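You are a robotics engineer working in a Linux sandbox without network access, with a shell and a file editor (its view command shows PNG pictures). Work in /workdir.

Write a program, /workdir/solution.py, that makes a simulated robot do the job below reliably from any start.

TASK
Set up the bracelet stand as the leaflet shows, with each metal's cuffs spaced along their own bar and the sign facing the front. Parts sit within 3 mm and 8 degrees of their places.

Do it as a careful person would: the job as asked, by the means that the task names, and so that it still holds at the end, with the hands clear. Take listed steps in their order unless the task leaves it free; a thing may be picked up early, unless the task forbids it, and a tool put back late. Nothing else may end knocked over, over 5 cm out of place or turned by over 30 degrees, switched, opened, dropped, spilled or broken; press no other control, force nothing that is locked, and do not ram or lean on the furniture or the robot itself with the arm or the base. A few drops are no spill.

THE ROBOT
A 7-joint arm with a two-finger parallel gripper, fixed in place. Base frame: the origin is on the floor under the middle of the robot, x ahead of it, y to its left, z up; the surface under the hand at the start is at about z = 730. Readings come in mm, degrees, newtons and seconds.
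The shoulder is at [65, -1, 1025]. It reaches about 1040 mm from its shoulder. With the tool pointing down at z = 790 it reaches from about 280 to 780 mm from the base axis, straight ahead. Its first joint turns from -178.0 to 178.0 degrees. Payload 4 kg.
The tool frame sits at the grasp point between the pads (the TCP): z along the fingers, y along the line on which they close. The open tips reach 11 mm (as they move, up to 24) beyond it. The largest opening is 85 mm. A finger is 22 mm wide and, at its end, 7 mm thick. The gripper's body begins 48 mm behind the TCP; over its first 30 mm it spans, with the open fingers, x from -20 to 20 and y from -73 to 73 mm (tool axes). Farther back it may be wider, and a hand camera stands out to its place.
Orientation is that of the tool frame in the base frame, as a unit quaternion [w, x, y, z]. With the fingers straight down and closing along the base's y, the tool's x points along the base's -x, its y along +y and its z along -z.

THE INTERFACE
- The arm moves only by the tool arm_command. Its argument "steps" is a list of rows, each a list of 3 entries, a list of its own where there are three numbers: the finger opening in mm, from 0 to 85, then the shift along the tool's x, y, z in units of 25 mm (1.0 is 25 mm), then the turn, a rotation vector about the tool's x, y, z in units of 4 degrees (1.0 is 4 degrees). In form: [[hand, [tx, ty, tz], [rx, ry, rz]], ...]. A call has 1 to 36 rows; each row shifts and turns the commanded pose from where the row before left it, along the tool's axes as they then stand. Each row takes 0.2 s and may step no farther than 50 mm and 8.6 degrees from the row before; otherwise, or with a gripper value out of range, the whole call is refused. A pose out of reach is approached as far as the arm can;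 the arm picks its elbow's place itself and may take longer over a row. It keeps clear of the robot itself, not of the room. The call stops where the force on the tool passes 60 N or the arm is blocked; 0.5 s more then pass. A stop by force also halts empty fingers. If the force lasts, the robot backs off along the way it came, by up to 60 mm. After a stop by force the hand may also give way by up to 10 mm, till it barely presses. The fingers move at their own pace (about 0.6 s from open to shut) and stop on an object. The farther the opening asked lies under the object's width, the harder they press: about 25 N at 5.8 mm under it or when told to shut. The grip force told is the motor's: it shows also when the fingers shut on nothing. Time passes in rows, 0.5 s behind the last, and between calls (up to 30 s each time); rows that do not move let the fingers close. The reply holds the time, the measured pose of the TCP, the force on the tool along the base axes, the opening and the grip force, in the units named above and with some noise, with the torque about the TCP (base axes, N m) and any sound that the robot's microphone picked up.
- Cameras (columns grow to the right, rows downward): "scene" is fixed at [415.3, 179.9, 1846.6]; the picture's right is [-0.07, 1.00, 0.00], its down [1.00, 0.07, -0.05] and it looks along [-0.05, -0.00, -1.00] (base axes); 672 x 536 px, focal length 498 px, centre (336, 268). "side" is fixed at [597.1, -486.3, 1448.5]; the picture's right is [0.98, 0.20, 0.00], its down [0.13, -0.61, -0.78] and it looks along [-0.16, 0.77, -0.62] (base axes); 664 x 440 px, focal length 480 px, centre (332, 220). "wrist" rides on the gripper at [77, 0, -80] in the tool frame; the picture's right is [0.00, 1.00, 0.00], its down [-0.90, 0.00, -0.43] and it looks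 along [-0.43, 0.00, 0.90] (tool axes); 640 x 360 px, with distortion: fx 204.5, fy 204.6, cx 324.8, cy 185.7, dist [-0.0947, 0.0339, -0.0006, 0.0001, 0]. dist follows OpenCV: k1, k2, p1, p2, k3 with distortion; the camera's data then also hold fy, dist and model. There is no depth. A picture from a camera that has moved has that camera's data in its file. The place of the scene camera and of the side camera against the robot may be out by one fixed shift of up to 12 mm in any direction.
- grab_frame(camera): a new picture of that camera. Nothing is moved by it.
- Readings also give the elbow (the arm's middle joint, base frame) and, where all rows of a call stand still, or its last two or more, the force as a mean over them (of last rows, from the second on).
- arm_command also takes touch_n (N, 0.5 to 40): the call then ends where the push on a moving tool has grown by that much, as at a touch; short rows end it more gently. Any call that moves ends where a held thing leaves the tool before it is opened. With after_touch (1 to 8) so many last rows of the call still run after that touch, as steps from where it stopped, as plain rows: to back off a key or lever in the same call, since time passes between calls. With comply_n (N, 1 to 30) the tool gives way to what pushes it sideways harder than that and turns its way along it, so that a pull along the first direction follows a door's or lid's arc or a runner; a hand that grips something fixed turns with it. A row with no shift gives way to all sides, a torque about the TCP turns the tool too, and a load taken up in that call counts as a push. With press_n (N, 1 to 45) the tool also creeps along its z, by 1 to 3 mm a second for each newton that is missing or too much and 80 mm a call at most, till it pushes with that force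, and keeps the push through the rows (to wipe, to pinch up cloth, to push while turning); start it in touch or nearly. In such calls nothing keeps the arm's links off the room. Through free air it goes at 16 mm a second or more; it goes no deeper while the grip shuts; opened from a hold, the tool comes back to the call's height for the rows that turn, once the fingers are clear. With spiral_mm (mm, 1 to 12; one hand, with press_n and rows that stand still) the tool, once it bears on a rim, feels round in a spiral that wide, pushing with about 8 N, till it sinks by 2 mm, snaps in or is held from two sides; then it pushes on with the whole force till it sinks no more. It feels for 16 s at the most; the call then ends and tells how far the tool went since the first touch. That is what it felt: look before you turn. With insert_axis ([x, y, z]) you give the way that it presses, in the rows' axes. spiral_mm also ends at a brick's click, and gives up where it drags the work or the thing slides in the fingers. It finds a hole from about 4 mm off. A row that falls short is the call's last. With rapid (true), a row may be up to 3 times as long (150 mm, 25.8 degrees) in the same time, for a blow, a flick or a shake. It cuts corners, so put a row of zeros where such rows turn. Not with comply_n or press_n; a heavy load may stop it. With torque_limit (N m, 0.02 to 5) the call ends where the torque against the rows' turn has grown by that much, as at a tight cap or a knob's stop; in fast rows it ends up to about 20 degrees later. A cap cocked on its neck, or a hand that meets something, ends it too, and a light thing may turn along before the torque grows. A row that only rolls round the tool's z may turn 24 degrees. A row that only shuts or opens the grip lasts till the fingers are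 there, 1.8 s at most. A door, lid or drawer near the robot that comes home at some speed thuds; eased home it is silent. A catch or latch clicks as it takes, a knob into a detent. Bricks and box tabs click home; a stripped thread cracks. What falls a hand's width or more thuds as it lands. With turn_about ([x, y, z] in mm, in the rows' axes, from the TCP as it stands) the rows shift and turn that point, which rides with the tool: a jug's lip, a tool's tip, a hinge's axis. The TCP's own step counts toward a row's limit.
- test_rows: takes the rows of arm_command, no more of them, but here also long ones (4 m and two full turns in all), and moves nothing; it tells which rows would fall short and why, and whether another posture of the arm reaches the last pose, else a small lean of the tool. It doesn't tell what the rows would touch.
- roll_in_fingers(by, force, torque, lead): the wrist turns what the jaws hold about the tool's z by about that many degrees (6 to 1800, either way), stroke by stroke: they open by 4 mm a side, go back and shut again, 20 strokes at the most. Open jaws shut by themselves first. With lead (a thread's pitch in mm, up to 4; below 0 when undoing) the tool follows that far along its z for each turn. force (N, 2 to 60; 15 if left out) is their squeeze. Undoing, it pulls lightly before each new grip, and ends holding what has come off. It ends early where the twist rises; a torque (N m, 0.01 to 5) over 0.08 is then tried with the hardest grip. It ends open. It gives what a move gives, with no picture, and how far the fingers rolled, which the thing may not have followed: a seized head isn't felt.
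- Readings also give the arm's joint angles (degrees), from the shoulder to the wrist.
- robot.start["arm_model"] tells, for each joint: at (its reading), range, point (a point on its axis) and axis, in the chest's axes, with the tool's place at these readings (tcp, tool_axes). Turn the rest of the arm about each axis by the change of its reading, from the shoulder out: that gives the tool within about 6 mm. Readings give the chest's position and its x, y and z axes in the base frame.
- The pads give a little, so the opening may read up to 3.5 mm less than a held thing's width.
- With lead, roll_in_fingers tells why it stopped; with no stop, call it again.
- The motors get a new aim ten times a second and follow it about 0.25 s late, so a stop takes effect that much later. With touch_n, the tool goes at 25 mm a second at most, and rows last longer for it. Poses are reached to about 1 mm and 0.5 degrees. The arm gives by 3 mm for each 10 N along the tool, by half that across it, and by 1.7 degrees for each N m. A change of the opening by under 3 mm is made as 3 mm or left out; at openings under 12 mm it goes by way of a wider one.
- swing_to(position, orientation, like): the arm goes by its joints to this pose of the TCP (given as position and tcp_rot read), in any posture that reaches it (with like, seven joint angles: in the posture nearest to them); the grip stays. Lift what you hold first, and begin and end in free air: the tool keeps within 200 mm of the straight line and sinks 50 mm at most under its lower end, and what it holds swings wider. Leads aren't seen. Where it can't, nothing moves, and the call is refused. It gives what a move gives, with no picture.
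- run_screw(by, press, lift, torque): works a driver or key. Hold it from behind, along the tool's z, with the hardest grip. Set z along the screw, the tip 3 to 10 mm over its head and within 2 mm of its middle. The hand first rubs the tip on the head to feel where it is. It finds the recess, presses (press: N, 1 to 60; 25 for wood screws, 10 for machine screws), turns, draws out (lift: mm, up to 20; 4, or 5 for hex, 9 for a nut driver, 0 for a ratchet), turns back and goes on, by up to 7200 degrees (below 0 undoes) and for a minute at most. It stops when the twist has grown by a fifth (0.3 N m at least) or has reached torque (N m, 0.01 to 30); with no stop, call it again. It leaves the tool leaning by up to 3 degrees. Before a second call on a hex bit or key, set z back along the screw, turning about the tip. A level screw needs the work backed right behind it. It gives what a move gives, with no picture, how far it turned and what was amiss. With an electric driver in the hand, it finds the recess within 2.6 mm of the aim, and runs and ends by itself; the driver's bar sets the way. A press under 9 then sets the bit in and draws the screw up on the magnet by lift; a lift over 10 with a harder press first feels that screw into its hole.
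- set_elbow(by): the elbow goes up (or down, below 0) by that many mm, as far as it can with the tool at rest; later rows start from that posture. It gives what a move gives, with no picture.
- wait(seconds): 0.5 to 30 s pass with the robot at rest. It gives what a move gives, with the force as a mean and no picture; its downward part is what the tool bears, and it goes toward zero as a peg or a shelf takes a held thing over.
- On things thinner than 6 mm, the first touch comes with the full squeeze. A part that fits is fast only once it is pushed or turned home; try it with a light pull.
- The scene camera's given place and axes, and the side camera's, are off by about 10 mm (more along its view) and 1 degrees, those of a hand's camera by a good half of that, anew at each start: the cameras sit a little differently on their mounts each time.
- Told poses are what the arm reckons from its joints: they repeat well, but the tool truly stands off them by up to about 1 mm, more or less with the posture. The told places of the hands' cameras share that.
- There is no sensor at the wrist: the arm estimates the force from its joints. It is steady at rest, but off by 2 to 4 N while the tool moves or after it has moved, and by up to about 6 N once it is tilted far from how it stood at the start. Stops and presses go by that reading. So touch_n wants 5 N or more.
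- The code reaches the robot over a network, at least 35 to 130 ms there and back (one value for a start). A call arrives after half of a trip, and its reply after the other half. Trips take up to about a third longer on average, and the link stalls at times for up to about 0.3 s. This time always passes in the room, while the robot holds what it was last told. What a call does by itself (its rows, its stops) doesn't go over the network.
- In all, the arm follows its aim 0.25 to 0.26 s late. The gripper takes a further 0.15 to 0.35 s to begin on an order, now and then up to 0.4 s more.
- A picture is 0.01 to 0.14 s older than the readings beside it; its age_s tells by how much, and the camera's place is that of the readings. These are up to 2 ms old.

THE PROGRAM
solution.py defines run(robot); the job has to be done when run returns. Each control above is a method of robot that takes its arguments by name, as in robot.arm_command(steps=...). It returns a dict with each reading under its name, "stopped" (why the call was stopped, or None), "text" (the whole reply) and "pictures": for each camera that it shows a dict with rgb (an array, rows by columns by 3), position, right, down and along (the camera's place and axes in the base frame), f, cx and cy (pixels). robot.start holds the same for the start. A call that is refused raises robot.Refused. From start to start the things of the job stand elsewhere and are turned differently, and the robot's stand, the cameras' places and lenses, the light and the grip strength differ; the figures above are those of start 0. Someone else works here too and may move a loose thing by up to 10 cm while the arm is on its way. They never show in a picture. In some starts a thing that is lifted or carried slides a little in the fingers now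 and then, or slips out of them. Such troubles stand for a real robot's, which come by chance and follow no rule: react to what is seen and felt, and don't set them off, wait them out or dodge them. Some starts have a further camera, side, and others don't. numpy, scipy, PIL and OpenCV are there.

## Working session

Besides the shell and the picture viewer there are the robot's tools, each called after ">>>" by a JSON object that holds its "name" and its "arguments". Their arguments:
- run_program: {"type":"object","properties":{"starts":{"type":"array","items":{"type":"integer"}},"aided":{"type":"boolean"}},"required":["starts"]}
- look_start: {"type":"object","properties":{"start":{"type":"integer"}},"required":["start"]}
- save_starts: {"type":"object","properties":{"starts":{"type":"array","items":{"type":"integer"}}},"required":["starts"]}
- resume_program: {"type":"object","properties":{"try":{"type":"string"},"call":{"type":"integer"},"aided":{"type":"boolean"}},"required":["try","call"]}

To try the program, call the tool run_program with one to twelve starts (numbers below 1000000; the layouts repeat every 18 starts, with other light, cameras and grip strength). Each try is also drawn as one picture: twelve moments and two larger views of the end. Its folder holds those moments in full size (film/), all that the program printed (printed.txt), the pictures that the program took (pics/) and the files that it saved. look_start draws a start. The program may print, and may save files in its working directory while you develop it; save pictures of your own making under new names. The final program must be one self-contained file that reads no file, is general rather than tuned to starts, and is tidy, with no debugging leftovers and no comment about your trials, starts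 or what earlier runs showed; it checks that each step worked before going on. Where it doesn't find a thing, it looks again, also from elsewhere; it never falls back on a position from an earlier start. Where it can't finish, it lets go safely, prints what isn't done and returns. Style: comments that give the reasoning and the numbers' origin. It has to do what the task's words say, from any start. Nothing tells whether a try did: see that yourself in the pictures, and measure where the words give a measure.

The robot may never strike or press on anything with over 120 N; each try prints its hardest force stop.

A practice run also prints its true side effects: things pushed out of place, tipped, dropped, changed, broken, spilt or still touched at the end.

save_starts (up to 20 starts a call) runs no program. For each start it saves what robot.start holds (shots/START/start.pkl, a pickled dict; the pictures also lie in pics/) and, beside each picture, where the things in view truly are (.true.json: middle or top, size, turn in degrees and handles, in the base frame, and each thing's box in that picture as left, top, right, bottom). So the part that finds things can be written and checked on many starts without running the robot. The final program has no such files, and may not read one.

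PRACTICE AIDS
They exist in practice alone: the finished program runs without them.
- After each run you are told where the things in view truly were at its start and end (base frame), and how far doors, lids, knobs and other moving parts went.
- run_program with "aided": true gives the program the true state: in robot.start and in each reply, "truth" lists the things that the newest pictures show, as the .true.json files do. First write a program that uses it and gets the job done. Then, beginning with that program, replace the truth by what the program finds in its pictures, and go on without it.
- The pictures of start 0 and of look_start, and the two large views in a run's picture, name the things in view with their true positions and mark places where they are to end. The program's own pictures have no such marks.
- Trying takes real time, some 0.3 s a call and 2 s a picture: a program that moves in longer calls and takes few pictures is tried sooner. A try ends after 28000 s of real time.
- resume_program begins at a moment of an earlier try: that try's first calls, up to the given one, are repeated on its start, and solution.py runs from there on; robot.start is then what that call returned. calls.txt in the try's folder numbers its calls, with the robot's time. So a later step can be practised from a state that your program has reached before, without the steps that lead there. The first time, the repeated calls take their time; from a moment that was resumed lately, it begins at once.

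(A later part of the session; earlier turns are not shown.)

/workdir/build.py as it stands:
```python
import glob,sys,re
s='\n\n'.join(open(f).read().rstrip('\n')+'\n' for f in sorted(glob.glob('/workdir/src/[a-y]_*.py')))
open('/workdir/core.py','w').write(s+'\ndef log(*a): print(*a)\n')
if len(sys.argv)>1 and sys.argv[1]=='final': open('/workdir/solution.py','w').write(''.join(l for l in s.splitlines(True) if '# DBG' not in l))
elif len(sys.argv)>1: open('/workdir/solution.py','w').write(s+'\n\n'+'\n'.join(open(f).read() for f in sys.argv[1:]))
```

```bash
cd /workdir && cat src/f_parts.py src/g_survey.py
```

```text
# ---------------------------------------------------------------- the parts

# The tool's pose in the part's frame, the part's thickness there, and the opening around it.
Grip = collections.namedtuple("Grip", "T width opening")

TILTS = (0, 10, -10, 18, -18, 26, -26, 34, -34, 45, -45, 39, -39, 51, -51)
CORNERS = ((1, -1), (-1, 1), (-1, -1), (1, 1))


def pinch(frame, tips, tilt, width, spare=12):
    """Closes along the frame's y, coming down its z, with the middle of the tips at that point."""
    return Grip(frame @ pose(tips) @ hand_down(0, tilt) @ up(-tip_reach(width)), width, width + spare)


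def flat_pinches(frames, width, height, asides=(0,)):
    """Grips on something so high that lies flat about the frames' origins.

    The lowest corner of the 22 mm wide tips stays 1.5 mm over what it lies on. Taken with the
    hand leaning by 45 degrees one way, it stands upright when the hand leans the other way.
    """
    return [pinch(frame, (0.2 * tilt + aside, 0, 11 * np.sin(np.radians(abs(tilt))) + 1.5 - height / 2),
                  tilt, width) for aside in asides for tilt in TILTS for frame in frames]


def lying(axis):
    """The two turns that lay a flat part, with its faces across this axis (x or y), on either face."""
    return [turn(np.cross(axis, Z), angle) for angle in (90, -90)]


def corner_first(place, corner, leans):
    """The way of a tenon into a slot that has only half a mm to spare on each side.

    The part leans, so that one corner of the tenon is lowest. That corner dips in 2 mm short of
    the slot's corner and slides there, a little too far: the arm gives, and the slot's walls set
    the place. Then the part comes upright about that corner.
    """
    tip = apply(place, corner)
    sx, sy = np.sign(tip[:2] - place[:2, 3])
    mouth = 0 if over(BOARD, *tip[:2]) else HOLDER_TOP

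    def at(share, aside, depth):
        lean = turn(Y, sx * leans[0] * share) @ turn(X, -sy * leans[1] * share)
        return shift(tip[0] + sx * aside, tip[1] + sy * aside, mouth - depth) @ lean @ pose(-tip) @ place

    return [at(1, -2, -28), at(1, -2, -5), at(1, -2, 2), at(1, 1.2, 2.5), at(0, 0.8, 3.5), at(0, 0, 4.5)]


def straight_down(place, heights=(40, 10, 0.8)):
    return [up(height) @ place for height in heights]


class Thing:
    """Something loose on the table. T is its pose or, while it is lost, where it was last."""

    def __init__(self, name, shape, T=None):
        self.name, self.shape, self.T, self.lost = name, shape, T, T is None
        self.cached = (None, [])

    def solids(self):
        if not self.lost and self.cached[0] is not self.T:
            self.cached = (self.T, [s.moved(self.T) for s in self.shape.solids])
        return [] if self.lost else self.cached[1]


class Part(Thing):
    """A part of the stand. Each kind tells, besides its shape:

    twins: the turns that it may as well have in its place;
    play, seated_play: how far it may be off along and about its own axes, when it stands as in
        the kit and when it is in its place;
    axis, leans: its axis (a plate's normal), and how that may lean, the likely leans first;
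    spins, fine_spins: its turns about the axis that change its outline much, or only in detail;
    racks, lies: its places in the kit, and its turns when laid on the table, for changing grips;
    grips(T): the ways to hold it when it is at T, the best first;
    ways_out(T): paths that may lift it clear;
    way_in(place, attempt): its poses from over a place to where it is let go.
    """
    twins, spins, fine_spins, racks = HALF_TURN, (0,), (0,), ()
    seated_play = (0.5, 0.5, 2, 1, 1, 1)
    wall = None                                      # points that show its metal, if that matters
    push = 8                                         # N, at which its way in is given up
    caught = 6                                       # mm short of its place, it can only drop home
    snug = 0                                         # mm of room that its place lacks for any grip
    overlook = 55                                    # mm over the grip, the part shows past the tips

    def __init__(self, name, T=None):
        super().__init__(name, self.shape, T)
        self.colour = None
        self.taken_from = None
        self.failed = []                             # poses of the tool that did not get hold of it

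    def slack(self):
        """Once it is out of the kit's order, one picture adds little to those that found it."""
        return self.play if lean_of(self.T[:3, 2]) < 3 else (0.7, 0.7, 0.7, 1, 1, 1)

    def ways_out(self, T):
        return [[up(self.overlook) @ T]]

    def off(self, place):
        """By how many mm and degrees it misses that place."""
        middle = pose(self.shape.middle)
        return min((apart(self.T @ twin @ middle, place @ middle) for twin in self.shape.twins),
                   key=lambda miss: miss[1])

    def is_at(self, place):
        """The task allows 3 mm and 8 degrees; the rest is for the error of the measurement."""
        return not self.lost and np.all(np.less(self.off(place), (2.5, 6)))


class Side(Part):
    shape, twins, play, overlook, push = SIDE, (np.eye(4),), (1.5, 1.5, 1, 1, 1, 1), 72, 22
    axis, spins, lies = X, range(0, 360, 6), lying(X)
    leans = ((0, 180), (12, 168), (90, 26, 154), (42, 58, 74, 106, 122, 138))

    def grips(self, T):
        # On the middle step, near over the centre of mass; the high step passes under the palm.
        grips = [pinch(shift(0, 12, 76) @ turn(Z, yaw), (0, 0, 0), tilt, 9, 13)
                 for tilt in TILTS for yaw in (90, -90)]
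        # Lying, it fits between the fingers only across its high step and across its low end.
        for site, width in ((shift(0, 58, 112), 54), (shift(0, -76, 35) @ turn(X, 90), 70)):
            grips += flat_pinches([site @ face @ half for face in self.lies for half in HALF_TURN], width, 9)
        return grips

    def way_in(self, place, attempt):
        if lean_of(place[:3, 2]) > 5:
            return straight_down(place)
        sx, sy = CORNERS[attempt % 4]
        return corner_first(place, (4.5 * sx, 60 * sy, -TAB_DEPTH), (6, 3)) + [place]


class Bar(Part):
    shape, twins, play, seated_play = BAR, BAR.twins, (3, 3, 0.5, 6, 0.3, 2), (2, 0.5, 2, 1, 1, 0.3)
    axis, fine_spins, lies = X, range(0, 90, 15), (np.eye(4),)
    leans = ((90, 84), (78, 71, 64), (56, 48, 40, 30, 20))

    def grips(self, T):
        # Off the middle towards the camera, which then has the near end in view. If it has
        # rolled, the hand leans in the end so that the square ends meet their notches.
        return [pinch(roll @ half, (along, 0, -6), tilt, 2 * BAR_RADIUS, 14) for tilt in TILTS[:7]
                for along in (25, 50, 0, -50, 80, -80) for roll in levelled(T, X) for half in HALF_TURN]

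    def way_in(self, place, attempt):
        # The notches' chamfers lead it in across; lengthwise the velvet has 1.5 mm to spare.
        return straight_down(shift((0, 1.5, -1.5, 3, -3)[attempt % 5], 0, 0) @ place, (45, 20, 0.3))


class Cuff(Part):
    shape, twins, snug, overlook = CUFF, HALF_TURN, 2, 62
    play, seated_play = (3, 0.3, 0.3, 0.5, 2, 4), (2, 1, 0.5, 3, 2, 3)
    axis, fine_spins, lies = X, range(0, 360, 20), [np.eye(4)] + lying(X)
    leans = ((0, 90, 76), (15, 30, 45, 60))
    racks = [shift(u, v, RAIL_TOP + CUFF_WALL - CUFF_RADIUS) for v in RACK_V for u in RACK_PLACES]
    wall = CUFF_RADIUS * np.array([heading(90, angle) for angle in range(-30, 211, 6)])

    def grips(self, T):
        # Edge to edge on the front of the arc: over the top the fingers would meet the bar.
        grips = [pinch(turn(Z, yaw), (-26 + 0.45 * min(tilt, 0), 0, -8 - 0.25 * abs(tilt)), tilt, CUFF_WIDTH)
                 for yaw in (90, -90) for tilt in (0, 5, -5, 10, -10, 15, 20, 25, 30)]
        # Rolled, it is taken edge to edge wherever the hand gets at its wall.
        for tilt, at, yaw in itertools.product((0, 20, -20, 40, -40, 60, -60, 80, -80),
                                               (0, 25, -25, 50, -50, 75, -75, 100, -100), (90, -90)):
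            grips.append(pinch(turn(X, at) @ up(CUFF_RADIUS - 1) @ turn(X, tilt) @ turn(Z, yaw),
                               (0, 0, -7), 0, CUFF_WIDTH))
        # Flat or on its back, it is taken across a diameter that keeps clear of its gap.
        spins = [turn(X, angle) for angle in (0, 20, -20, 40, -40)]
        spins += [spin for spin in levelled(T, X) if spin[1, 1] > 0.7]
        for spin in spins:
            grips += flat_pinches([spin @ face @ half for face in lying(X) for half in HALF_TURN],
                                  2 * CUFF_RADIUS, CUFF_WIDTH)
        return grips

    def ways_out(self, T):
        # Rolled on a rail or bar, it is first lifted till that is at its centre, then drawn off.
        return super().ways_out(T) + [[up(lift) @ T, up(lift) @ T @ up(38), up(self.overlook) @ T @ up(38)]
                                      for lift in (23, 15)]

    def way_in(self, place, attempt):
        # The gap passes the bar with 3 mm to spare on either side.
        aside = shift(0, (0, 2.5, -2.5, 5, -5)[attempt % 5], 0)
        return straight_down(aside @ place, (74, 57, 22)) + straight_down(place, (12, 0.3))


class Post(Part):
    shape, twins, play, overlook, push = POST, POST.twins, (3, 3, 0.5, 0.5, 0.5, 0.01), 66, 22
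    axis, fine_spins, lies = Z, range(0, 90, 15), (np.eye(4),)
    leans = ((0,), (68, 80, 92, 104), (14, 28, 42, 56, 116, 130))

    def grips(self, T):
        spins = levelled(T, Z) + [turn(Z, yaw) for yaw in range(0, 360, 15)]
        return [pinch(spin, (0, 0, 14 + 0.2 * abs(tilt)), tilt, 16.6, 20) for tilt in TILTS
                for spin in spins[:2 if lean_of(T[:3, 2]) > 15 else None]]

    def way_in(self, place, attempt):
        if not over(BOARD, *place[:2, 3]):
            return straight_down(place)
        # The peg may be turned by 4 degrees at most; later attempts try to either side.
        sx, sy = CORNERS[attempt % 4]
        turned = place @ turn(Z, (0, 4, -4, 8, -8)[attempt % 5])
        return corner_first(turned, (6.9 * sx, 6.9 * sy, -PEG_DEPTH), (6, 6)) + [turned]


class Ring(Part):
    shape, play, seated_play = RING, (3, 3, 0.3, 0.3, 0.3, 0.01), (0.3, 0.3, 1, 1, 1, 0.01)
    twins = [turn(Z, angle) @ flip for angle in range(0, 360, 15) for flip in RING.twins]
    axis, leans, lies, caught = Z, ((0, 35, 60, 90),), (np.eye(4),), 30
    wall = 11 * np.array([heading(angle) for angle in range(0, 360, 10)])

    def off(self, place):
        return apart(self.T, place)[0], 90 - abs(90 - lean_of(self.T[:3, 2]))

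    def grips(self, T):
        # A leaning ring is taken across its level diameter.
        frames = self.twins if abs(T[2, 2]) > 0.97 else [
            spin @ flip for spin in levelled(T, Z) for flip in RING.twins]
        return flat_pinches(frames, 22, RING_HEIGHT, (0, -5, 5))

    def way_in(self, place, attempt):
        return straight_down(place, (85 - place[2, 3], 68 - place[2, 3], 0.5))


class Sign(Part):
    shape, twins, play, push, caught = SIGN, (np.eye(4),), (1.5, 1, 1, 1.5, 0.5, 1), 22, 2.5
    axis, spins, lies = Y, range(0, 180, 8), lying(Y)
    leans = ((0, 90), (15, 30, 45, 60, 75))
    # A lying sign cannot be taken by its faces: it is first stood on end in its holder.
    racks = [shift(*SIGN_HOLDER, MAT_Z) @ half @ stance for half in HALF_TURN for stance in (
        np.eye(4), shift(-21, 0, 70) @ turn(Y, 90), shift(21, 0, 70) @ turn(Y, -90))]

    def grips(self, T):
        # By its top edge, between two cuffs: the copper cuffs hang only 10 mm behind it.
        grips = [pinch(half, (along + 0.5 * tilt, 0, 42 - 7 + 0.1 * abs(tilt)), tilt, 6, 7)
                 for tilt in (0, 4, -4, 8, -8, 12, -12, 16, -16) for along in (27.5, -27.5) for half in HALF_TURN]
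        grips += [pinch(half, (-np.sign(tilt) * 52, 0, 26), tilt, 6) for tilt in TILTS[9:] for half in HALF_TURN]
        return grips + flat_pinches([shift(along, 0, 21) @ face @ half for along in (0, 30, -30)
                                     for face in self.lies for half in HALF_TURN], 42, 6)

    def way_in(self, place, attempt):
        if abs(place[2, 1]) > 0.5:
            return straight_down(place)
        # In the stand the knuckles would meet the front bar any deeper, so it drops the rest.
        corners = [(x, y, z) for x in (70, -70) for y in (-3, 3) for z in (0, 42)]
        lowest = sorted(corners, key=lambda corner: np.round(apply(place, corner)[[2, 1]]).tolist())
        return corner_first(place, lowest[attempt % 2], (2, 3))
# ---------------------------------------------------------------- finding things

WORK_AREA = np.array([(-530, -180), (595, 405)])     # the table, as far back as the arm reaches
GOOD_FIT = 0.5       # share of edge points on edges: 0.6 to 1 where a part is, under 0.3 on bare ground


def near_views(bench, target, distance, yaw, tilt=0):
    """Viewpoints onto target, those most like the one asked for first."""
    choices = itertools.product(range(-180, 180, 15), range(-40, 50, 10), (0, 30, 60, 120))
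    for by, new_tilt, farther in sorted(choices, key=lambda c: abs(c[0]) / 2 + abs(c[1] - tilt) + c[2] / 2):
        yield bench.viewpoint(target, distance + farther, yaw + by, new_tilt)


def look_around(bench, target, distance, yaws):
    """Views of target from these sides, or from as near them as the arm gets."""
    return [bench.look() for yaw in yaws if bench.visit(near_views(bench, target, distance, yaw, -15))]


def find_stand(bench):
    """Sets the frame to some mm. Returns a picture from high over the base board."""
    arm, pictures = bench.arm, bench.robot.start["pictures"]
    frame = find_mat(pictures.values())
    azimuth = np.degrees(np.arctan2(arm.tool[1, 3], arm.tool[0, 3]))
    if not any(arm.face(share * azimuth) for share in (1, 0.7, 0.3)):
        raise Stuck("the arm does not get into its working posture")
    for azimuth in (0, 45, 0, -45):
        if frame is None and arm.face(azimuth):      # the arm may have hidden the mat: look past it
            frame = find_mat([bench.picture(camera) for camera in pictures])
    if frame is None:
        raise Stuck("the mat with the kit is not to be seen")
    bench.frame = bench.surveyed_frame = frame
    bench.visit(near_views(bench, BOARD[0], 430, 90))
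    picture = bench.picture()
    closer = find_mat([picture])
    if closer is not None and apart(closer, frame)[0] < 60:
        bench.frame = bench.surveyed_frame = closer
    return picture


def tour(bench, aside=0):
    """Pictures of the whole work area. They differ widely in direction, which is what tells the
    camera's error on its mount from an error in the stand's place."""
    pictures = []
    for u, v, yaw, tilt in ((-240, 30, 90, 0), (-90, 150, 170, -10), (-20, -60, 180, -20),
                            (110, 170, 90, 30), (340, 170, 45, 20), (440, 20, 45, 25),
                            (250, -70, 0, -10)):
        if bench.visit(near_views(bench, (u + aside, v, MAT_Z), 270, yaw + aside, tilt)):
            pictures.append(bench.picture())
    return pictures


def find_leaflet(bench, leaflet, views):
    """It stands behind the board, and the hand has to keep clear of it."""
    for view in views:
        view.explain(bench.solids([leaflet]))
    turns = [turn(Z, yaw) for yaw in range(-20, 21, 2)]
    fits = [fit(LEAFLET, T, views, [], (20, 20, 3, 1, 0.2, 4), reaches=(9, 6, 4, 2.5))
            for T in scan(LEAFLET, turns, views, (-90, 270, 100), (135, 455, 115), 5, 4)]
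    leaflet.T = max(fits, key=lambda result: result[1])[0]


def refit(bench, part, views, T, sigma, **options):
    """Fits the part from T. Returns the pose, the share of its edge points that fit, their number."""
    return fit(part.shape, T, views, bench.solids([part]) + FIXTURES.solids, sigma, **options)


def settled(part, T):
    """T set exactly upright or flat on the ground, if it is that to within the error of a fit."""
    axis, middle = T[:3, :3] @ part.axis, apply(T, part.shape.middle)
    off = (lean_of(axis) + 45) % 90 - 45
    level = pose(middle) @ turn(unit(np.cross(axis, Z)), off) @ pose(-middle) @ T
    points = apply(level, part.shape.skin)
    gap = np.min(points[:, 2] - ground(points[:, 0], points[:, 1]))
    return up(-gap) @ level if abs(gap) < 2.5 and abs(off) < min(12, 200 / part.shape.radius) else T


def candidates(bench, part, views, low, high, leans, count):
    """Poses with the part's middle between low and high, and their likeness, the best first."""
    shape, others = part.shape, bench.solids([part]) + FIXTURES.solids[2:]   # all but mat and board
    for view in views:
        view.explain(others)
    spacing = np.clip(shape.radius / 13, 2.5, 5)
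    turns = orientations(part.axis, leans, np.degrees(3 * spacing / shape.radius), part.spins)
    found = []
    for T in scan(shape, turns, views, low, high, spacing, count):
        close = nearest(views, apply(T, shape.middle), 5)
        T = max((T @ turn(part.axis, spin) for spin in part.fine_spins),
                key=lambda spun: likeness(shape, spun, close, []))
        T = refit(bench, part, close, T, (4, 4, 4, 10, 10, 10), axes=pose(shape.middle),
                  reaches=(1.6 * spacing, spacing, 2, 1.5))[0]
        # It has to touch something and reach into nothing, to within the error of such a fit.
        if -8 < clearance(apply(T, shape.edges[:, :3]), bench.obstacles([part])) < 6:
            found.append((T, likeness(shape, T, close, others)))
    found.sort(key=lambda result: -result[1])
    middles = [apply(T, shape.middle) for T, _ in found]
    return [result for k, result in enumerate(found)
            if all(np.linalg.norm(middles[k] - better) > 20 for better in middles[:k])]


def confirm(bench, part, T, leans):
    """Looks closely from three sides. If the part is about at T, notes its pose and returns True."""
    shape, middle = part.shape, apply(T, part.shape.middle)
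    part.T, part.lost = T, False                     # so that the hand keeps clear of it
    views = look_around(bench, middle, 125 + 0.7 * shape.radius, (90, 210, -30))
    part.lost = True
    for T, _ in candidates(bench, part, views, middle - 12, middle + 12, leans, 3)[:1]:
        others = bench.solids() + FIXTURES.solids[2:]
        fits = [refit(bench, part, views, T @ turn(part.axis, spin), (1, 1, 1, 8, 8, 8),
                      axes=pose(shape.middle), reaches=(3, 2, 1.5))[0] for spin in part.fine_spins]
        T = settled(part, max(fits, key=lambda spun: likeness(shape, spun, views, others)))
        share, alike = refit(bench, part, views, T, None, reaches=())[1], likeness(shape, T, views, others)
        log('  confirm', part.name, to_twist(T), round(share, 2), round(alike, 2), len(views), round(clearance(apply(T, shape.edges[:, :3]), bench.obstacles([part])), 1))  # DBG
        if share > GOOD_FIT and alike > 0.3:
            part.T, part.lost = T, False
            part.colour = None if part.wall is None else tint(bench, part, views)
    return not part.lost


def search(bench, part, views, area, top=140):
    """Seeks the part in the views, first as it likely lies. Tells whether it was found."""
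    last, doubtful = part.T, []
    for leans in part.leans:
        found = candidates(bench, part, views, (*area[0], TABLE_Z + 3), (*area[1], top), leans, 24)
        log('  search', part.name, leans, [(*apply(T, part.shape.middle).round().tolist(), round(float(a), 2)) for T, a in found[:4]])  # DBG
        if any(alike > 0.38 and confirm(bench, part, T, leans) for T, alike in found[:2]):
            return True
        doubtful += [(alike, T, leans) for k, (T, alike) in enumerate(found) if k > 1 or alike <= 0.38]
    doubtful.sort(key=lambda result: -result[0])
    if any(alike > 0.15 and confirm(bench, part, T, leans) for alike, T, leans in doubtful[:4]):
        return True
    part.T = last
    return False


def take_stock(bench, spot):
    """Looks around a spot after a trouble, and finds the mat anew: it lies loose. Returns the views."""
    pictures = [view.picture for view in look_around(bench, (*spot[:2], 0), 300, (0, 90, 180, 270))]
    before = bench.surveyed_frame
    share = bench.calibrate(pictures, mount_too=False)
    if share < 0.6:
        bench.surveyed_frame = find_mat(pictures)
        if bench.surveyed_frame is None or bench.calibrate(pictures, mount_too=False) < 0.6:
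            bench.frame = bench.surveyed_frame = before
            raise Stuck("the mat is not where it was")
    log('  stock', round(share, 2), to_twist(inverse(before) @ bench.frame))  # DBG
    for thing in bench.things:
        if thing.T is not None and not over(MAT, *thing.T[:2, 3]):
            thing.T = inverse(bench.frame) @ before @ thing.T
    return [bench.view(picture) for picture in pictures]


def recheck(bench, views):
    """Notes the parts that the views show to have left their places."""
    for part in bench.things:
        if isinstance(part, Part) and not part.lost:
            close = nearest(views, apply(part.T, part.shape.middle), 3)
            _, share, seen = refit(bench, part, close, part.T, (0.7, 0.7, 0.7, 1, 1, 1), reaches=(2, 1.5))
            part.lost = seen > 60 and share < 0.8 * GOOD_FIT
            if share < 0.65 and seen: log('  recheck', part.name, part.T[:3, 3], round(share, 2), seen)  # DBG


def is_back(bench, part, views):
    """Whether a part that slipped has dropped back to where it was taken from."""
    if part.taken_from is None:
        return False
    T, share, seen = refit(bench, part, views, part.taken_from, part.play)
    return share > 0.7 and seen > 100 and confirm(bench, part, T, [lean_of(T[:3, :3] @ part.axis)])


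def find(bench, part):
    """Finds a lost part: around where it was last, then all over the table, twice."""
    if part.T is not None:
        spot = apply(part.T, part.shape.middle)
        views = take_stock(bench, spot)
        reach = 150 + part.shape.radius / 2
        found = is_back(bench, part, views) or search(
            bench, part, views, np.clip([spot[:2] - reach, spot[:2] + reach], *WORK_AREA))
        recheck(bench, views)
        if found:
            return
    for aside in (40, -40):
        if search(bench, part, [bench.view(picture) for picture in tour(bench, aside)], WORK_AREA, 50):
            return
    raise Stuck(f"the {part.name} is nowhere to be seen")


def tint(bench, part, views):
    """Logs of red over green and of green over blue on the part's outer wall, highlights aside."""
    points, colours = apply(part.T, part.wall), [np.zeros((0, 3))]
    outwards = unit(points - part.T[:3, 3])
    for view in nearest(views, part.T[:3, 3], 4):
        facing = (unit(view.eye - points) * outwards).sum(axis=1) > 0.3
        shown = points[facing & view.unhidden(points, bench.solids())]
        colours.append(sample(view.image, view.project(shown)[0]) + 4)
    colours = np.vstack(colours)
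    colours = colours[colours.max(axis=1) < 250]
    return np.median(np.log(colours[:, :2] / colours[:, 1:]), axis=0) if len(colours) > 4 else None


def low_views(bench, part, target, avoid):
    """Viewpoints that see target from 25 degrees over the table, from other sides than avoid."""
    solids = bench.solids([part]) + FIXTURES.solids[2:]
    for distance, tilt, yaw in itertools.product((130, 160, 200, 250), (-35, -25, -15), range(0, 360, 15)):
        eye, T = target + distance * heading(yaw, 25), hand_down(yaw, tilt)
        if all(unit(eye - target) @ unit(other - target) < 0.85 for other in avoid) and not any(
                solid.hides(target[None], eye, 10)[0] for solid in solids):
            yield pose(eye - (T @ bench.mount)[:3, 3]) @ T


def turn_of_peg(bench, post):
    """Fits the square peg of the standing post, which shows under the flange only from low down."""
    views = []
    for _ in range(2):
        if bench.visit(low_views(bench, post, post.T[:3, 3] - 7 * Z, [view.eye for view in views])):
            views.append(bench.look())
    T, share, _ = refit(bench, post, views, post.T, post.play)
    if views and share < GOOD_FIT:
        post.lost = True
        raise Trouble("the post is not where it was")
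    others = bench.solids([post]) + FIXTURES.solids + [s.moved(T) for s in POST.solids[1:]]
    fits = [fit(PEG, T @ turn(Z, yaw), views, others, (0.2, 0.2, 0.2, 0.1, 0.1, 6), reaches=(2.5, 1.5, 1.5))
            for yaw in range(0, 90, 10)]
    log('  peg', len(views), round(share, 2), [(round(to_twist(f[0])[5] % 90, 1), round(f[1], 2), f[2]) for f in fits])  # DBG
    post.T = pose(T[:3, 3], max(fits, key=lambda result: result[1])[0][:3, :3])
```

```bash
cd /workdir && cat src/h_plan.py src/i_job.py; cat dbg.py x_run.py off.py ed.py
```

```text
# ---------------------------------------------------------------- planning a move

AMPLE_ROOM = 4
LEAST_ROOM = -1.5                                    # the hand's solids are a little generous
MOST_LEAN = 57                                       # degrees; beyond, the wrist gets near the table

# Take the part with grip, lift it along way_out and set it at place, with so much room for the hand.
Move = collections.namedtuple("Move", "room grip way_out place")


def backed(tool, distance):
    """The tool drawn upwards in the plane of its pads, so that open fingers slide off a part."""
    closing = tool[:3, 1]
    return pose(distance * unit(Z - closing[2] * closing)) @ tool


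def lean_of_hand(tool):
    return lean_of(-tool[:3, 2])


def room_for(bench, grip, way, obstacles):
    """The open hand's clearance along a way that ends at a part, less a little for an awkward pose."""
    joints = [bench.posture(T) for T in (way[-1], way[0])]
    if any(angles is None for angles in joints):
        return -np.inf
    # The tips come close to the ground by design: there they only must not touch it.
    room = bench.room(way[:-1] + [backed(way[-1], 3)], grip.opening, obstacles, spacing=4)
    if room > LEAST_ROOM and bench.room(way[-1:], grip.width, obstacles, spacing=4) < min(room - 1, 0.7):
        return -np.inf
    return min(room, AMPLE_ROOM + 1) - abs(joints[0][6]) / 250 - lean_of_hand(way[-1]) / 200


def choose_place(bench, part, grip, place):
    """The room that this grip has at place, and the twin of place where it has the most."""
    obstacles, best = bench.obstacles([part]), (-np.inf, place)
    for end in (place @ twin for twin in part.twins):
        if lean_of_hand(end @ grip.T) < MOST_LEAN:
            way = [T @ grip.T for T in part.way_in(end, 0)]
            room = room_for(bench, grip, [backed(way[-1], part.overlook)] + way, obstacles)
            if room > best[0]:
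                best = (room, end)
    return best


def choose_way_out(bench, part, T):
    """The first of the part's ways out on which it catches on nothing, or None."""
    obstacles, points = bench.obstacles([part]), part.shape.edges[:, :3]
    allowed = min(clearance(apply(T, points), obstacles), 0) - 1
    for way in part.ways_out(T):
        if all(clearance(apply(on, points), obstacles) > allowed for on in along_path([T] + way, 3)):
            return way
    return None


def choose_move(bench, part, T, place):
    """The first of the part's grips with ample room at T and at place, else the one with the most."""
    obstacles, way_out = bench.obstacles([part]), choose_way_out(bench, part, T)
    best = Move(LEAST_ROOM, None, None, None)
    for grip in part.grips(T) if way_out else ():
        tool = T @ grip.T
        if (lean_of_hand(tool) > MOST_LEAN
                or all(lean_of_hand(place @ twin @ grip.T) > MOST_LEAN for twin in part.twins)
                or any(np.all(np.less(apart(tool, other), 9)) for other in part.failed)):
            continue
        way = [on @ grip.T for on in way_out[::-1]] + [backed(tool, by) for by in (part.overlook, 20, 0)]
        room = room_for(bench, grip, way, obstacles)
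        if room > best.room:
            room_there, end = choose_place(bench, part, grip, place)
            room = min(room, room_there + part.snug)
            if room > best.room:
                best = Move(room, grip, way_out, end)
            if room > AMPLE_ROOM:
                break
    return best if best.grip else None


def parkings(bench, part):
    """Free places in the kit, then poses on clear and level ground, the most open spots first."""
    shape, solids = part.shape, bench.solids([part])
    places = [T for T in part.racks if clearance(apply(T, shape.skin), solids) > 15]
    around = np.array([r * shape.radius * heading(a) for r in (0, 0.5, 1) for a in range(0, 360, 30)])
    spots = []
    for u, v in itertools.product(*map(np.arange, WORK_AREA[0] + 80, WORK_AREA[1], (30, 30))):
        points = around + (u, v, ground(u, v) + 5)
        reach = np.linalg.norm(apply(bench.frame, points[0])[:2])
        if 400 < reach < 650 and over(TABLE, u, v, -shape.radius - 40) and np.ptp(ground(*points.T[:2])) == 0:
            slots = np.abs(points[:, 0]).max() > SLOT_U - 10 and over(BOARD, u, v) and shape.radius < 50
            spots.append((clearance(points, solids + FIXTURES.solids[2:] + SURROUNDINGS[1:], 90) * (not slots), u, v))
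    chosen = []
    for room, u, v in sorted(spots, reverse=True):
        if room > 15 and len(chosen) < 2 and all(np.hypot(u - a, v - b) > 120 for a, b in chosen):
            chosen.append((u, v))
    for (u, v), yaw, lie in itertools.product(chosen, range(0, 360, 45), part.lies):
        T = turn(Z, yaw) @ lie @ pose(-shape.middle)
        places.append(shift(u, v, ground(u, v) - apply(T, shape.skin)[:, 2].min()) @ T)
    return places


def plan(bench, part, place):
    """The part's next move: to place if some grip allows that, else to where it can be taken anew."""
    direct = choose_move(bench, part, part.T, place)
    if direct:
        return direct
    poses = [part.T, *parkings(bench, part), place]
    stops = range(1, len(poses) - 1)

    @functools.lru_cache(maxsize=None)
    def move(start, end):
        return choose_move(bench, part, poses[start], poses[end])

    def leads_on(start, more):
        if not more:
            return move(start, -1)
        return any(move(start, stop) and leads_on(stop, more - 1) for stop in stops if stop != start)

    for more in (0, 1):
        for stop in stops:
            if move(0, stop) and leads_on(stop, more):
                return move(0, stop)
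    return None
# ---------------------------------------------------------------- taking and setting a part

def fit_in_hand(bench, view):
    """The held part's pose in the tool as the view shows it, and how well it fits.

    Between the pads it can slide down, and swing if it is held beside its middle.
    """
    part, tool = bench.held, bench.tool
    at_pads = tool @ turn(Y, np.degrees(np.arctan2(-tool[2, 0], -tool[2, 2])))       # z points down
    lever = apply(inverse(at_pads) @ tool @ bench.in_hand, part.shape.middle)[0]
    T, share, seen = refit(bench, part, [view], tool @ bench.in_hand,
                           (0.4, 0.3, 3, 0.3, 3 if abs(lever) > 8 else 0.4, 0.3),
                           axes=inverse(tool @ bench.in_hand) @ at_pads)
    log('  in hand', to_twist(inverse(tool) @ T @ inverse(bench.in_hand)), round(share, 2), seen, bench.arm.width)  # DBG
    return inverse(tool) @ T, share


def follow_slide(bench):
    """Compares the held part with how it looked when taken: the errors of the fit cancel in that."""
    (now, share), (then, share_then) = fit_in_hand(bench, bench.look()), bench.as_seen
    skin = bench.held.shape.skin
    if share < 0.5 * share_then:
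        bench.load = np.vstack([apply(turn(Y, swing), bench.load) for swing in range(-90, 91, 30)])
        raise Trouble(f"the {bench.held.name} has shifted in the fingers")
    if np.linalg.norm(apply(now, skin) - apply(then, skin), axis=1).max() > 2:
        log('  slid', to_twist(now @ inverse(then)))  # DBG
        bench.in_hand, bench.as_seen = now @ inverse(then) @ bench.in_hand, (now, share_then)


def let_go(bench):
    """Opens the fingers and draws them off."""
    part, tool = bench.held, bench.tool
    bench.arm.set_fingers(bench.grip.opening)
    part.T, bench.held = tool @ bench.in_hand, None
    bench.move([backed(tool, part.overlook)], 15)


def put_back(bench):
    """Frees the hand after a trouble: lowers the part the way it came, as far as it goes."""
    part, way = bench.held, bench.way_out[::-1]
    if min(apart(bench.tool, T)[0] for T in along_path(way, 3)) > 8:
        bench.travel(way[0])
    bench.move([T for T in way if T[2, 3] < bench.tool[2, 3] + 1] or way[-1:], 10, touch=8)
    let_go(bench)
    part.lost, part.failed = True, part.failed + [way[-1]]


def fetch(bench, part, move):
    """Takes the part and lifts it clear."""
    arm, grip = bench.arm, move.grip
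    arm.opening = grip.opening
    bench.travel(backed(part.T @ grip.T, part.overlook))
    T, share, _ = refit(bench, part, [bench.look()], part.T, part.slack())
    log(part.name, 'at', to_twist(T), 'moved', to_twist(inverse(part.T) @ T), round(share, 2))  # DBG
    if share < GOOD_FIT:
        part.lost = True
        raise Trouble(f"the {part.name} is not where it was")
    way_out = [on @ inverse(part.T) @ T @ grip.T for on in [part.T] + move.way_out]
    part.T, part.taken_from, at = T, T, way_out[0]
    above = backed(at, part.overlook)
    touched = bench.move([above, backed(at, 8)], 12, touch=8) or bench.move([at], 5, touch=8)
    log('  down', touched, to_twist(inverse(at) @ bench.tool), arm.reading['ft_force'], arm.reading['joint angles'])  # DBG
    if touched and bench.tool[2, 3] > at[2, 3] + 2.5:
        bench.move([above], 12)
        part.lost, part.failed = True, part.failed + [at]
        raise Trouble(f"the fingers met something at the {part.name}")
    arm.set_fingers(0)
    # The pads centre the part between them; otherwise it stays where it was.
    beside = to_twist(inverse(bench.tool) @ at)
    bench.held, bench.grip, bench.way_out = part, grip, way_out
    bench.in_hand = shift(beside[0], 0, beside[2]) @ inverse(grip.T)
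    bench.load = apply(bench.in_hand, part.shape.skin)
    bench.as_seen = fit_in_hand(bench, bench.view(bench.picture()))
    if not bench.fingers_hold(grip) or bench.as_seen[1] < 0.6 * GOOD_FIT:
        width = arm.width
        let_go(bench)
        part.lost = True
        raise Trouble(f"the fingers, at {width:.0f} mm, do not hold the {part.name} as they should")
    if bench.move(way_out[1:], 12, touch=7):         # more would lift the mat's end
        raise Trouble(f"the {part.name} catches on something")
    follow_slide(bench)


def seat(bench, part, place):
    """Sets the held part in the place, trying a little differently where it meets a rim."""
    for attempt in range(5):
        way = part.way_in(place, attempt)
        bench.travel(way[0] @ inverse(bench.in_hand))
        follow_slide(bench)
        tools = [T @ inverse(bench.in_hand) for T in way]
        touched = bench.move(tools[:2], 12, touch=8) or bench.move(tools[2:], 3, touch=part.push)
        short = bench.tool[2, 3] - tools[-1][2, 3]
        log('  seat', attempt, touched, (bench.tool - tools[-1])[:3, 3], bench.arm.reading['ft_force'], bench.arm.reading['joint angles'])  # DBG
        if short < part.caught:
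            return let_go(bench)
        bench.move([up(tools[0][2, 3] - bench.tool[2, 3]) @ bench.tool], 10)
    raise Trouble(f"the {part.name} does not go into its place")


def inspect(bench, part, place, views):
    """Measures a part that should be at place."""
    T, share, seen = refit(bench, part, views, place, part.seated_play)
    log('  inspect', part.name, to_twist(inverse(place) @ T), round(share, 2), seen, bench.arm.reading['clock'])  # DBG
    part.T, part.lost = T, share < GOOD_FIT


def carry(bench, part, place):
    """Makes the part's next move towards place. Tells whether there is one."""
    if isinstance(part, Post) and lean_of(part.T[:3, 2]) < 15:
        turn_of_peg(bench, part)
    move = plan(bench, part, place)
    if move:
        log('plan', part.name, round(move.room, 1), move.grip.width, len(move.way_out), to_twist(move.place))  # DBG
        fetch(bench, part, move)
        seat(bench, part, move.place)
        inspect(bench, part, move.place, [bench.look()])
    return bool(move)


# ---------------------------------------------------------------- the job

# One step of the leaflet: parts that are all alike, and their places in the order of filling.
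Step = collections.namedtuple("Step", "parts places")


def survey(bench):
    """Finds the kit, and returns the leaflet's steps."""
    sides = [Side("side", shift(*place, MAT_Z + TAB_DEPTH)) for place in SIDE_HOLDERS]
    bars = [Bar("bar", shift(u, v, MAT_Z + BAR_RADIUS) @ turn(Z, 90)) for u, v in BAR_PLACES]
    cuffs = [Cuff("cuff", T) for T in Cuff.racks]
    sign, post, rings = Sign("sign", Sign.racks[0]), Post("post"), [Ring("ring"), Ring("ring")]
    leaflet = Thing("leaflet", LEAFLET, shift(50, 230, TABLE_Z))
    bench.things = [*sides, *bars, *cuffs, sign, leaflet, post, *rings]
    pictures = [find_stand(bench)] + tour(bench)
    share = bench.calibrate(pictures)
    log('survey', round(share, 2), to_twist(bench.frame), to_twist(bench.mount_error))  # DBG
    views = [bench.view(picture) for picture in pictures]
    find_leaflet(bench, leaflet, views)
    for part in (*sides, *bars, *cuffs, sign):
        part.T, share, _ = refit(bench, part, nearest(views, part.T[:3, 3], 4), part.T, part.play)
        part.lost = share < GOOD_FIT
        if share < 0.7: log('  kit', part.name, to_twist(part.T), round(share, 2))  # DBG
    for part in (post, *rings):
        search(bench, part, views, WORK_AREA, 42 if part is post else 12)
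    for part in bench.things:
        if part.lost:
            find(bench, part)
    # Copper is the reddest of the metals and aluminium the least; brass is yellower than silver.
    cuffs.sort(key=lambda cuff: -tint(bench, cuff, views)[0])
    rings.sort(key=lambda ring: -ring.colour[1])
    steps = [Step(sides, [shift(u, 0, 0) for u in (SLOT_U, -SLOT_U)]),
             Step(bars, [shift(0, v, floor + BAR_END / 2) for v, floor in NOTCHES])]
    for k in (2, 1, 0):
        (v, floor), row = NOTCHES[k], sorted(cuffs[3 * k:3 * k + 3], key=lambda cuff: cuff.T[1, 3])
        hanging = floor + BAR_END / 2 + BAR_RADIUS + CUFF_WALL - CUFF_RADIUS
        steps.append(Step(row, [shift(u, v, hanging) for u in CUFF_PLACES]))
        for cuff in row:
            cuff.name = CUFF_METALS[k] + " cuff"
    steps.append(Step([post], [shift(*HOLE, 0)]))
    for k, (ring, metal) in enumerate(zip(rings, ("brass", "silver"))):
        ring.name = metal + " ring"
        steps.append(Step([ring], [shift(*HOLE, FLANGE_TOP + (k + 0.5) * RING_HEIGHT)]))
    return steps + [Step([sign], [shift(0, SIGN_V, -SIGN_DEPTH)])]


def empty_places(step):
    return [place for place in step.places if not any(part.is_at(place) for part in step.parts)]


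def advance(bench, step):
    """Brings one of the step's parts nearer to the first of its empty places."""
    place = empty_places(step)[0]
    spare = [part for part in step.parts if not any(part.is_at(other) for other in step.places)]
    spare.sort(key=lambda part: part.taken_from is None)     # a part that is begun comes first
    if not any(carry(bench, part, place) for part in spare):
        raise Stuck(f"there is no room to grip the {spare[0].name}")


def do_step(bench, step):
    for _ in range(8 + 3 * len(step.places)):
        try:
            if bench.held:
                put_back(bench)
            for part in bench.things:
                if part.lost:
                    find(bench, part)
            if not empty_places(step):
                return
            advance(bench, step)
        except Trouble as trouble:
            print(trouble)
            log('TROUBLE', trouble, bench.tool[:3, 3], bench.arm.reading['clock'])  # DBG
    raise Stuck("too many troubles")


def run(robot):
    bench = Bench(robot)
    try:
        for step in survey(bench):
            do_step(bench, step)
        print("done")
    except Stuck as stuck:
        print("STUCK", stuck)
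# ======== practice only
import pickle, time as _time, traceback, copy, os
class Recorder:
    def __init__(s, robot, replay=()):
        s.robot, s.log, s.replay = robot, [], list(replay)
        s.start = robot.start
        if s.replay: s.start = s.replay.pop(0)[2]
        s.log.append(('start', {}, s.start)); s.t0=_time.time()
    def __getattr__(s, name):
        if name == 'Refused': return s.robot.Refused
        def call(**k):
            r = s.replay.pop(0)[2] if s.replay else getattr(s.robot, name)(**k)
            s.log.append((name, k, r))
            return r
        return call
    def save(s):
        out=[]
        for n,k,r in s.log:
            r=dict(r)
            if r.get('pictures'):
                r['pictures']={c:dict(p,rgb=cv2.imencode('.png',p['rgb'])[1]) for c,p in r['pictures'].items()}
            out.append((n,k,r))
        pickle.dump(out,open('log.pkl','wb'))
def load_log(f):
    log=pickle.load(open(f,'rb'))
    for n,k,r in log:
        for p in (r.get('pictures') or {}).values(): p['rgb']=cv2.imdecode(p['rgb'],1)
    return log
np.set_printoptions(precision=2,suppress=True,linewidth=200)
LOG=[]
def log(*a):
    LOG.append(f'[{len(REC.log)-1}] '+' '.join(str(x) for x in a))
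    open('log.txt','w').write('\n'.join(LOG)+'\n')
_run=run
def run(robot):
    global REC
    REC=Recorder(robot)
    try: _run(REC)
    except Exception: traceback.print_exc(file=__import__('sys').stdout)
    REC.save()
from core import *
exec(open('/workdir/dbg.py').read())
from mont import mont
import glob,time,sys
def kit():
    sides=[Side('s',shift(*p,-4.5)) for p in SIDE_HOLDERS]
    bars=[Bar('b',shift(u,60,-6)@turn(Z,90)) for u in (-167,-222,-277)]
    cuffs=[Cuff('c',shift(u,v,17)) for v in RACK_V for u in RACK_PLACES]
    return sides+bars+cuffs+[Sign('sign',shift(*SIGN_HOLDER,-18)),Thing('leaflet',LEAFLET,shift(50,230,TABLE_Z))]
def surveyed(i):
    f=sorted(glob.glob(f'/workdir/runs/0[01][90]_start{i}/log.pkl'))[-1]
    log=load_log(f)
    class R: start=log[0][2]
    b=Bench(R); b.things=kit(); pics=[r['pictures']['wrist'] for n,k,r in log if n=='grab_frame']
    b.frame=b.surveyed_frame=find_mat(pics[:1]); b.calibrate(pics)
    return b,pics
def overlay(view,items,solids=(),sc=2,crop=None):
    im=cv2.resize(view.picture['rgb'][...,::-1],None,fx=sc,fy=sc,interpolation=cv2.INTER_CUBIC); allp=[]
    for shape,T in items:
        rows=view.outline(shape,T); rows=rows[view.unhidden(rows[:,:3],list(solids)+[s.moved(T) for s in shape.solids])]
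        for x,y in (view.project(rows[:,:3])[0]+0.5)*sc-0.5:
            im[int(round(y)),int(round(x))]=(255,0,255)
    if crop is not None:
        c=((view.project(np.array(crop[0],float)[None])[0][0]+0.5)*sc).astype(int); h=crop[1]*sc
        im=cv2.getRectSubPix(im,(2*h,2*h),(float(c[0]),float(c[1])))
    return im
def restore(run):
    """bench with frame and mount of a run, and its log"""
    log_=load_log(f'/workdir/runs/{run}/log.pkl')
    class R: start=log_[0][2]
    b=Bench(R); b.things=kit()
    l=[x for x in open(f'/workdir/runs/{run}/log.txt') if 'survey' in x][0].split('[')
    F,M=[from_twist(np.array([float(x) for x in s.split(']')[0].split()])) for s in l[2:4]]
    b.frame=b.surveyed_frame=F; b.mount_error=M
    def at(k):
        for n,a,r in log_[:k+1][::-1]:
            if 'gripper_width' in r: b.arm.note(r); break
        class Rb:
            def grab_frame(camera): return log_[k][2]
        b.robot=Rb
        return b.look()
    return b,log_,at
def sub(p,*pairs):
    p='/workdir/src/'+p; s=open(p).read()
    for a,b in pairs:
        if isinstance(a,tuple):
            i=s.index(a[0]); j=s.index(a[1],i) if a[1] else len(s); s=s[:i]+b+s[j:]
        else:
            assert a in s,(p,a); s=s.replace(a,b)
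    open(p,'w').write(s)
```

View /workdir/start0/pics/000_scene.png

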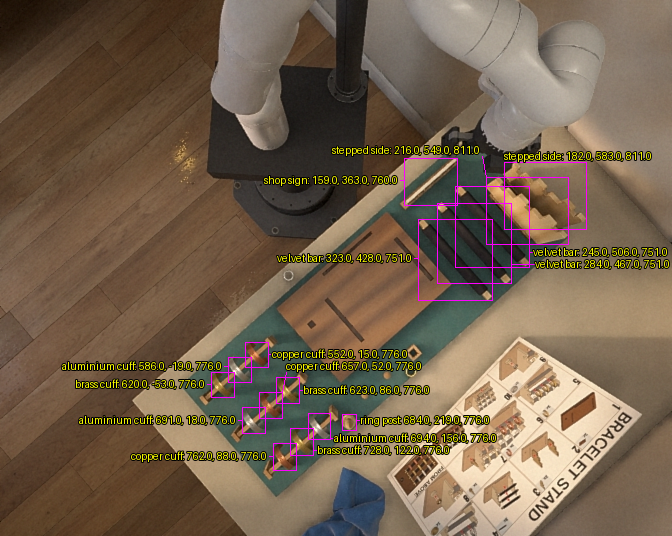

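```bash
cd /workdir && python3 build.py dbg.py x_run.py && tail -5 solution.py && cat t13.py && cat t12.py
```

```text
    global REC
    REC=Recorder(robot)
    try: _run(REC)
    except Exception: traceback.print_exc(file=__import__('sys').stdout)
    REC.save()
from off import *
import core
def case(run,ks,idx,G,fix=None):
    b,lg,at=restore(run)
    if fix: fix(b)
    pics=[lg[k][2]['pictures']['wrist'] for k in ks if lg[k][0]=='grab_frame']; at([k for k in ks if lg[k][0]=='grab_frame'][0])
    part=b.things[idx]; part.lost=True
    b.calibrate(pics,mount_too=False); views=[b.view(p) for p in pics]
    return b,part,views,G
def f19(b): b.things[0].T=shift(100,0,0)
for blur in (4,3,2):
    core.BLUR=blur
    b,part,views,G=case('014_start19',range(74,85),1,shift(-377,70,-4.5),f19)
    m=apply(G,part.shape.middle); t=time.time()
    for leans in ((90,),(0,180)):
        f=candidates(b,part,views,(-530,-150,-24),(-170,270,100),leans,12)
        print(blur,leans,[(*apply(T,part.shape.middle).round().tolist(),round(float(a),2)) for T,a in f[:3]],round(time.time()-t),flush=True)
from off import *
for i in map(int,sys.argv[1:]):
    b,pics=surveyed(i); views=[b.view(p) for p in pics]; L,PT,c=pickle.load(open(f'v/s{i}.pkl','rb'))
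    b.things[-1].T=L; out=[]
    for part,top,truth in ((Post('p'),42,[PT]),(Ring('r'),12,[T for T,_ in c[:2]])):
        t=time.time()
        cs=candidates(b,part,views,(*WORK_AREA[0],-24),(*WORK_AREA[1],top),part.leans[0],24)
        out.append(' '.join(('*' if min(apart(T,G)[0] for G in truth)<5 else str(T[:3,3].round().astype(int).tolist()).replace(' ',''))+f'{a:.2f}' for T,a in cs[:len(truth)+1])+f' ({time.time()-t:.0f}s)')
        part.T,part.lost=truth[0],False; b.things.append(part)
    print(i,' | '.join(out),flush=True)
```

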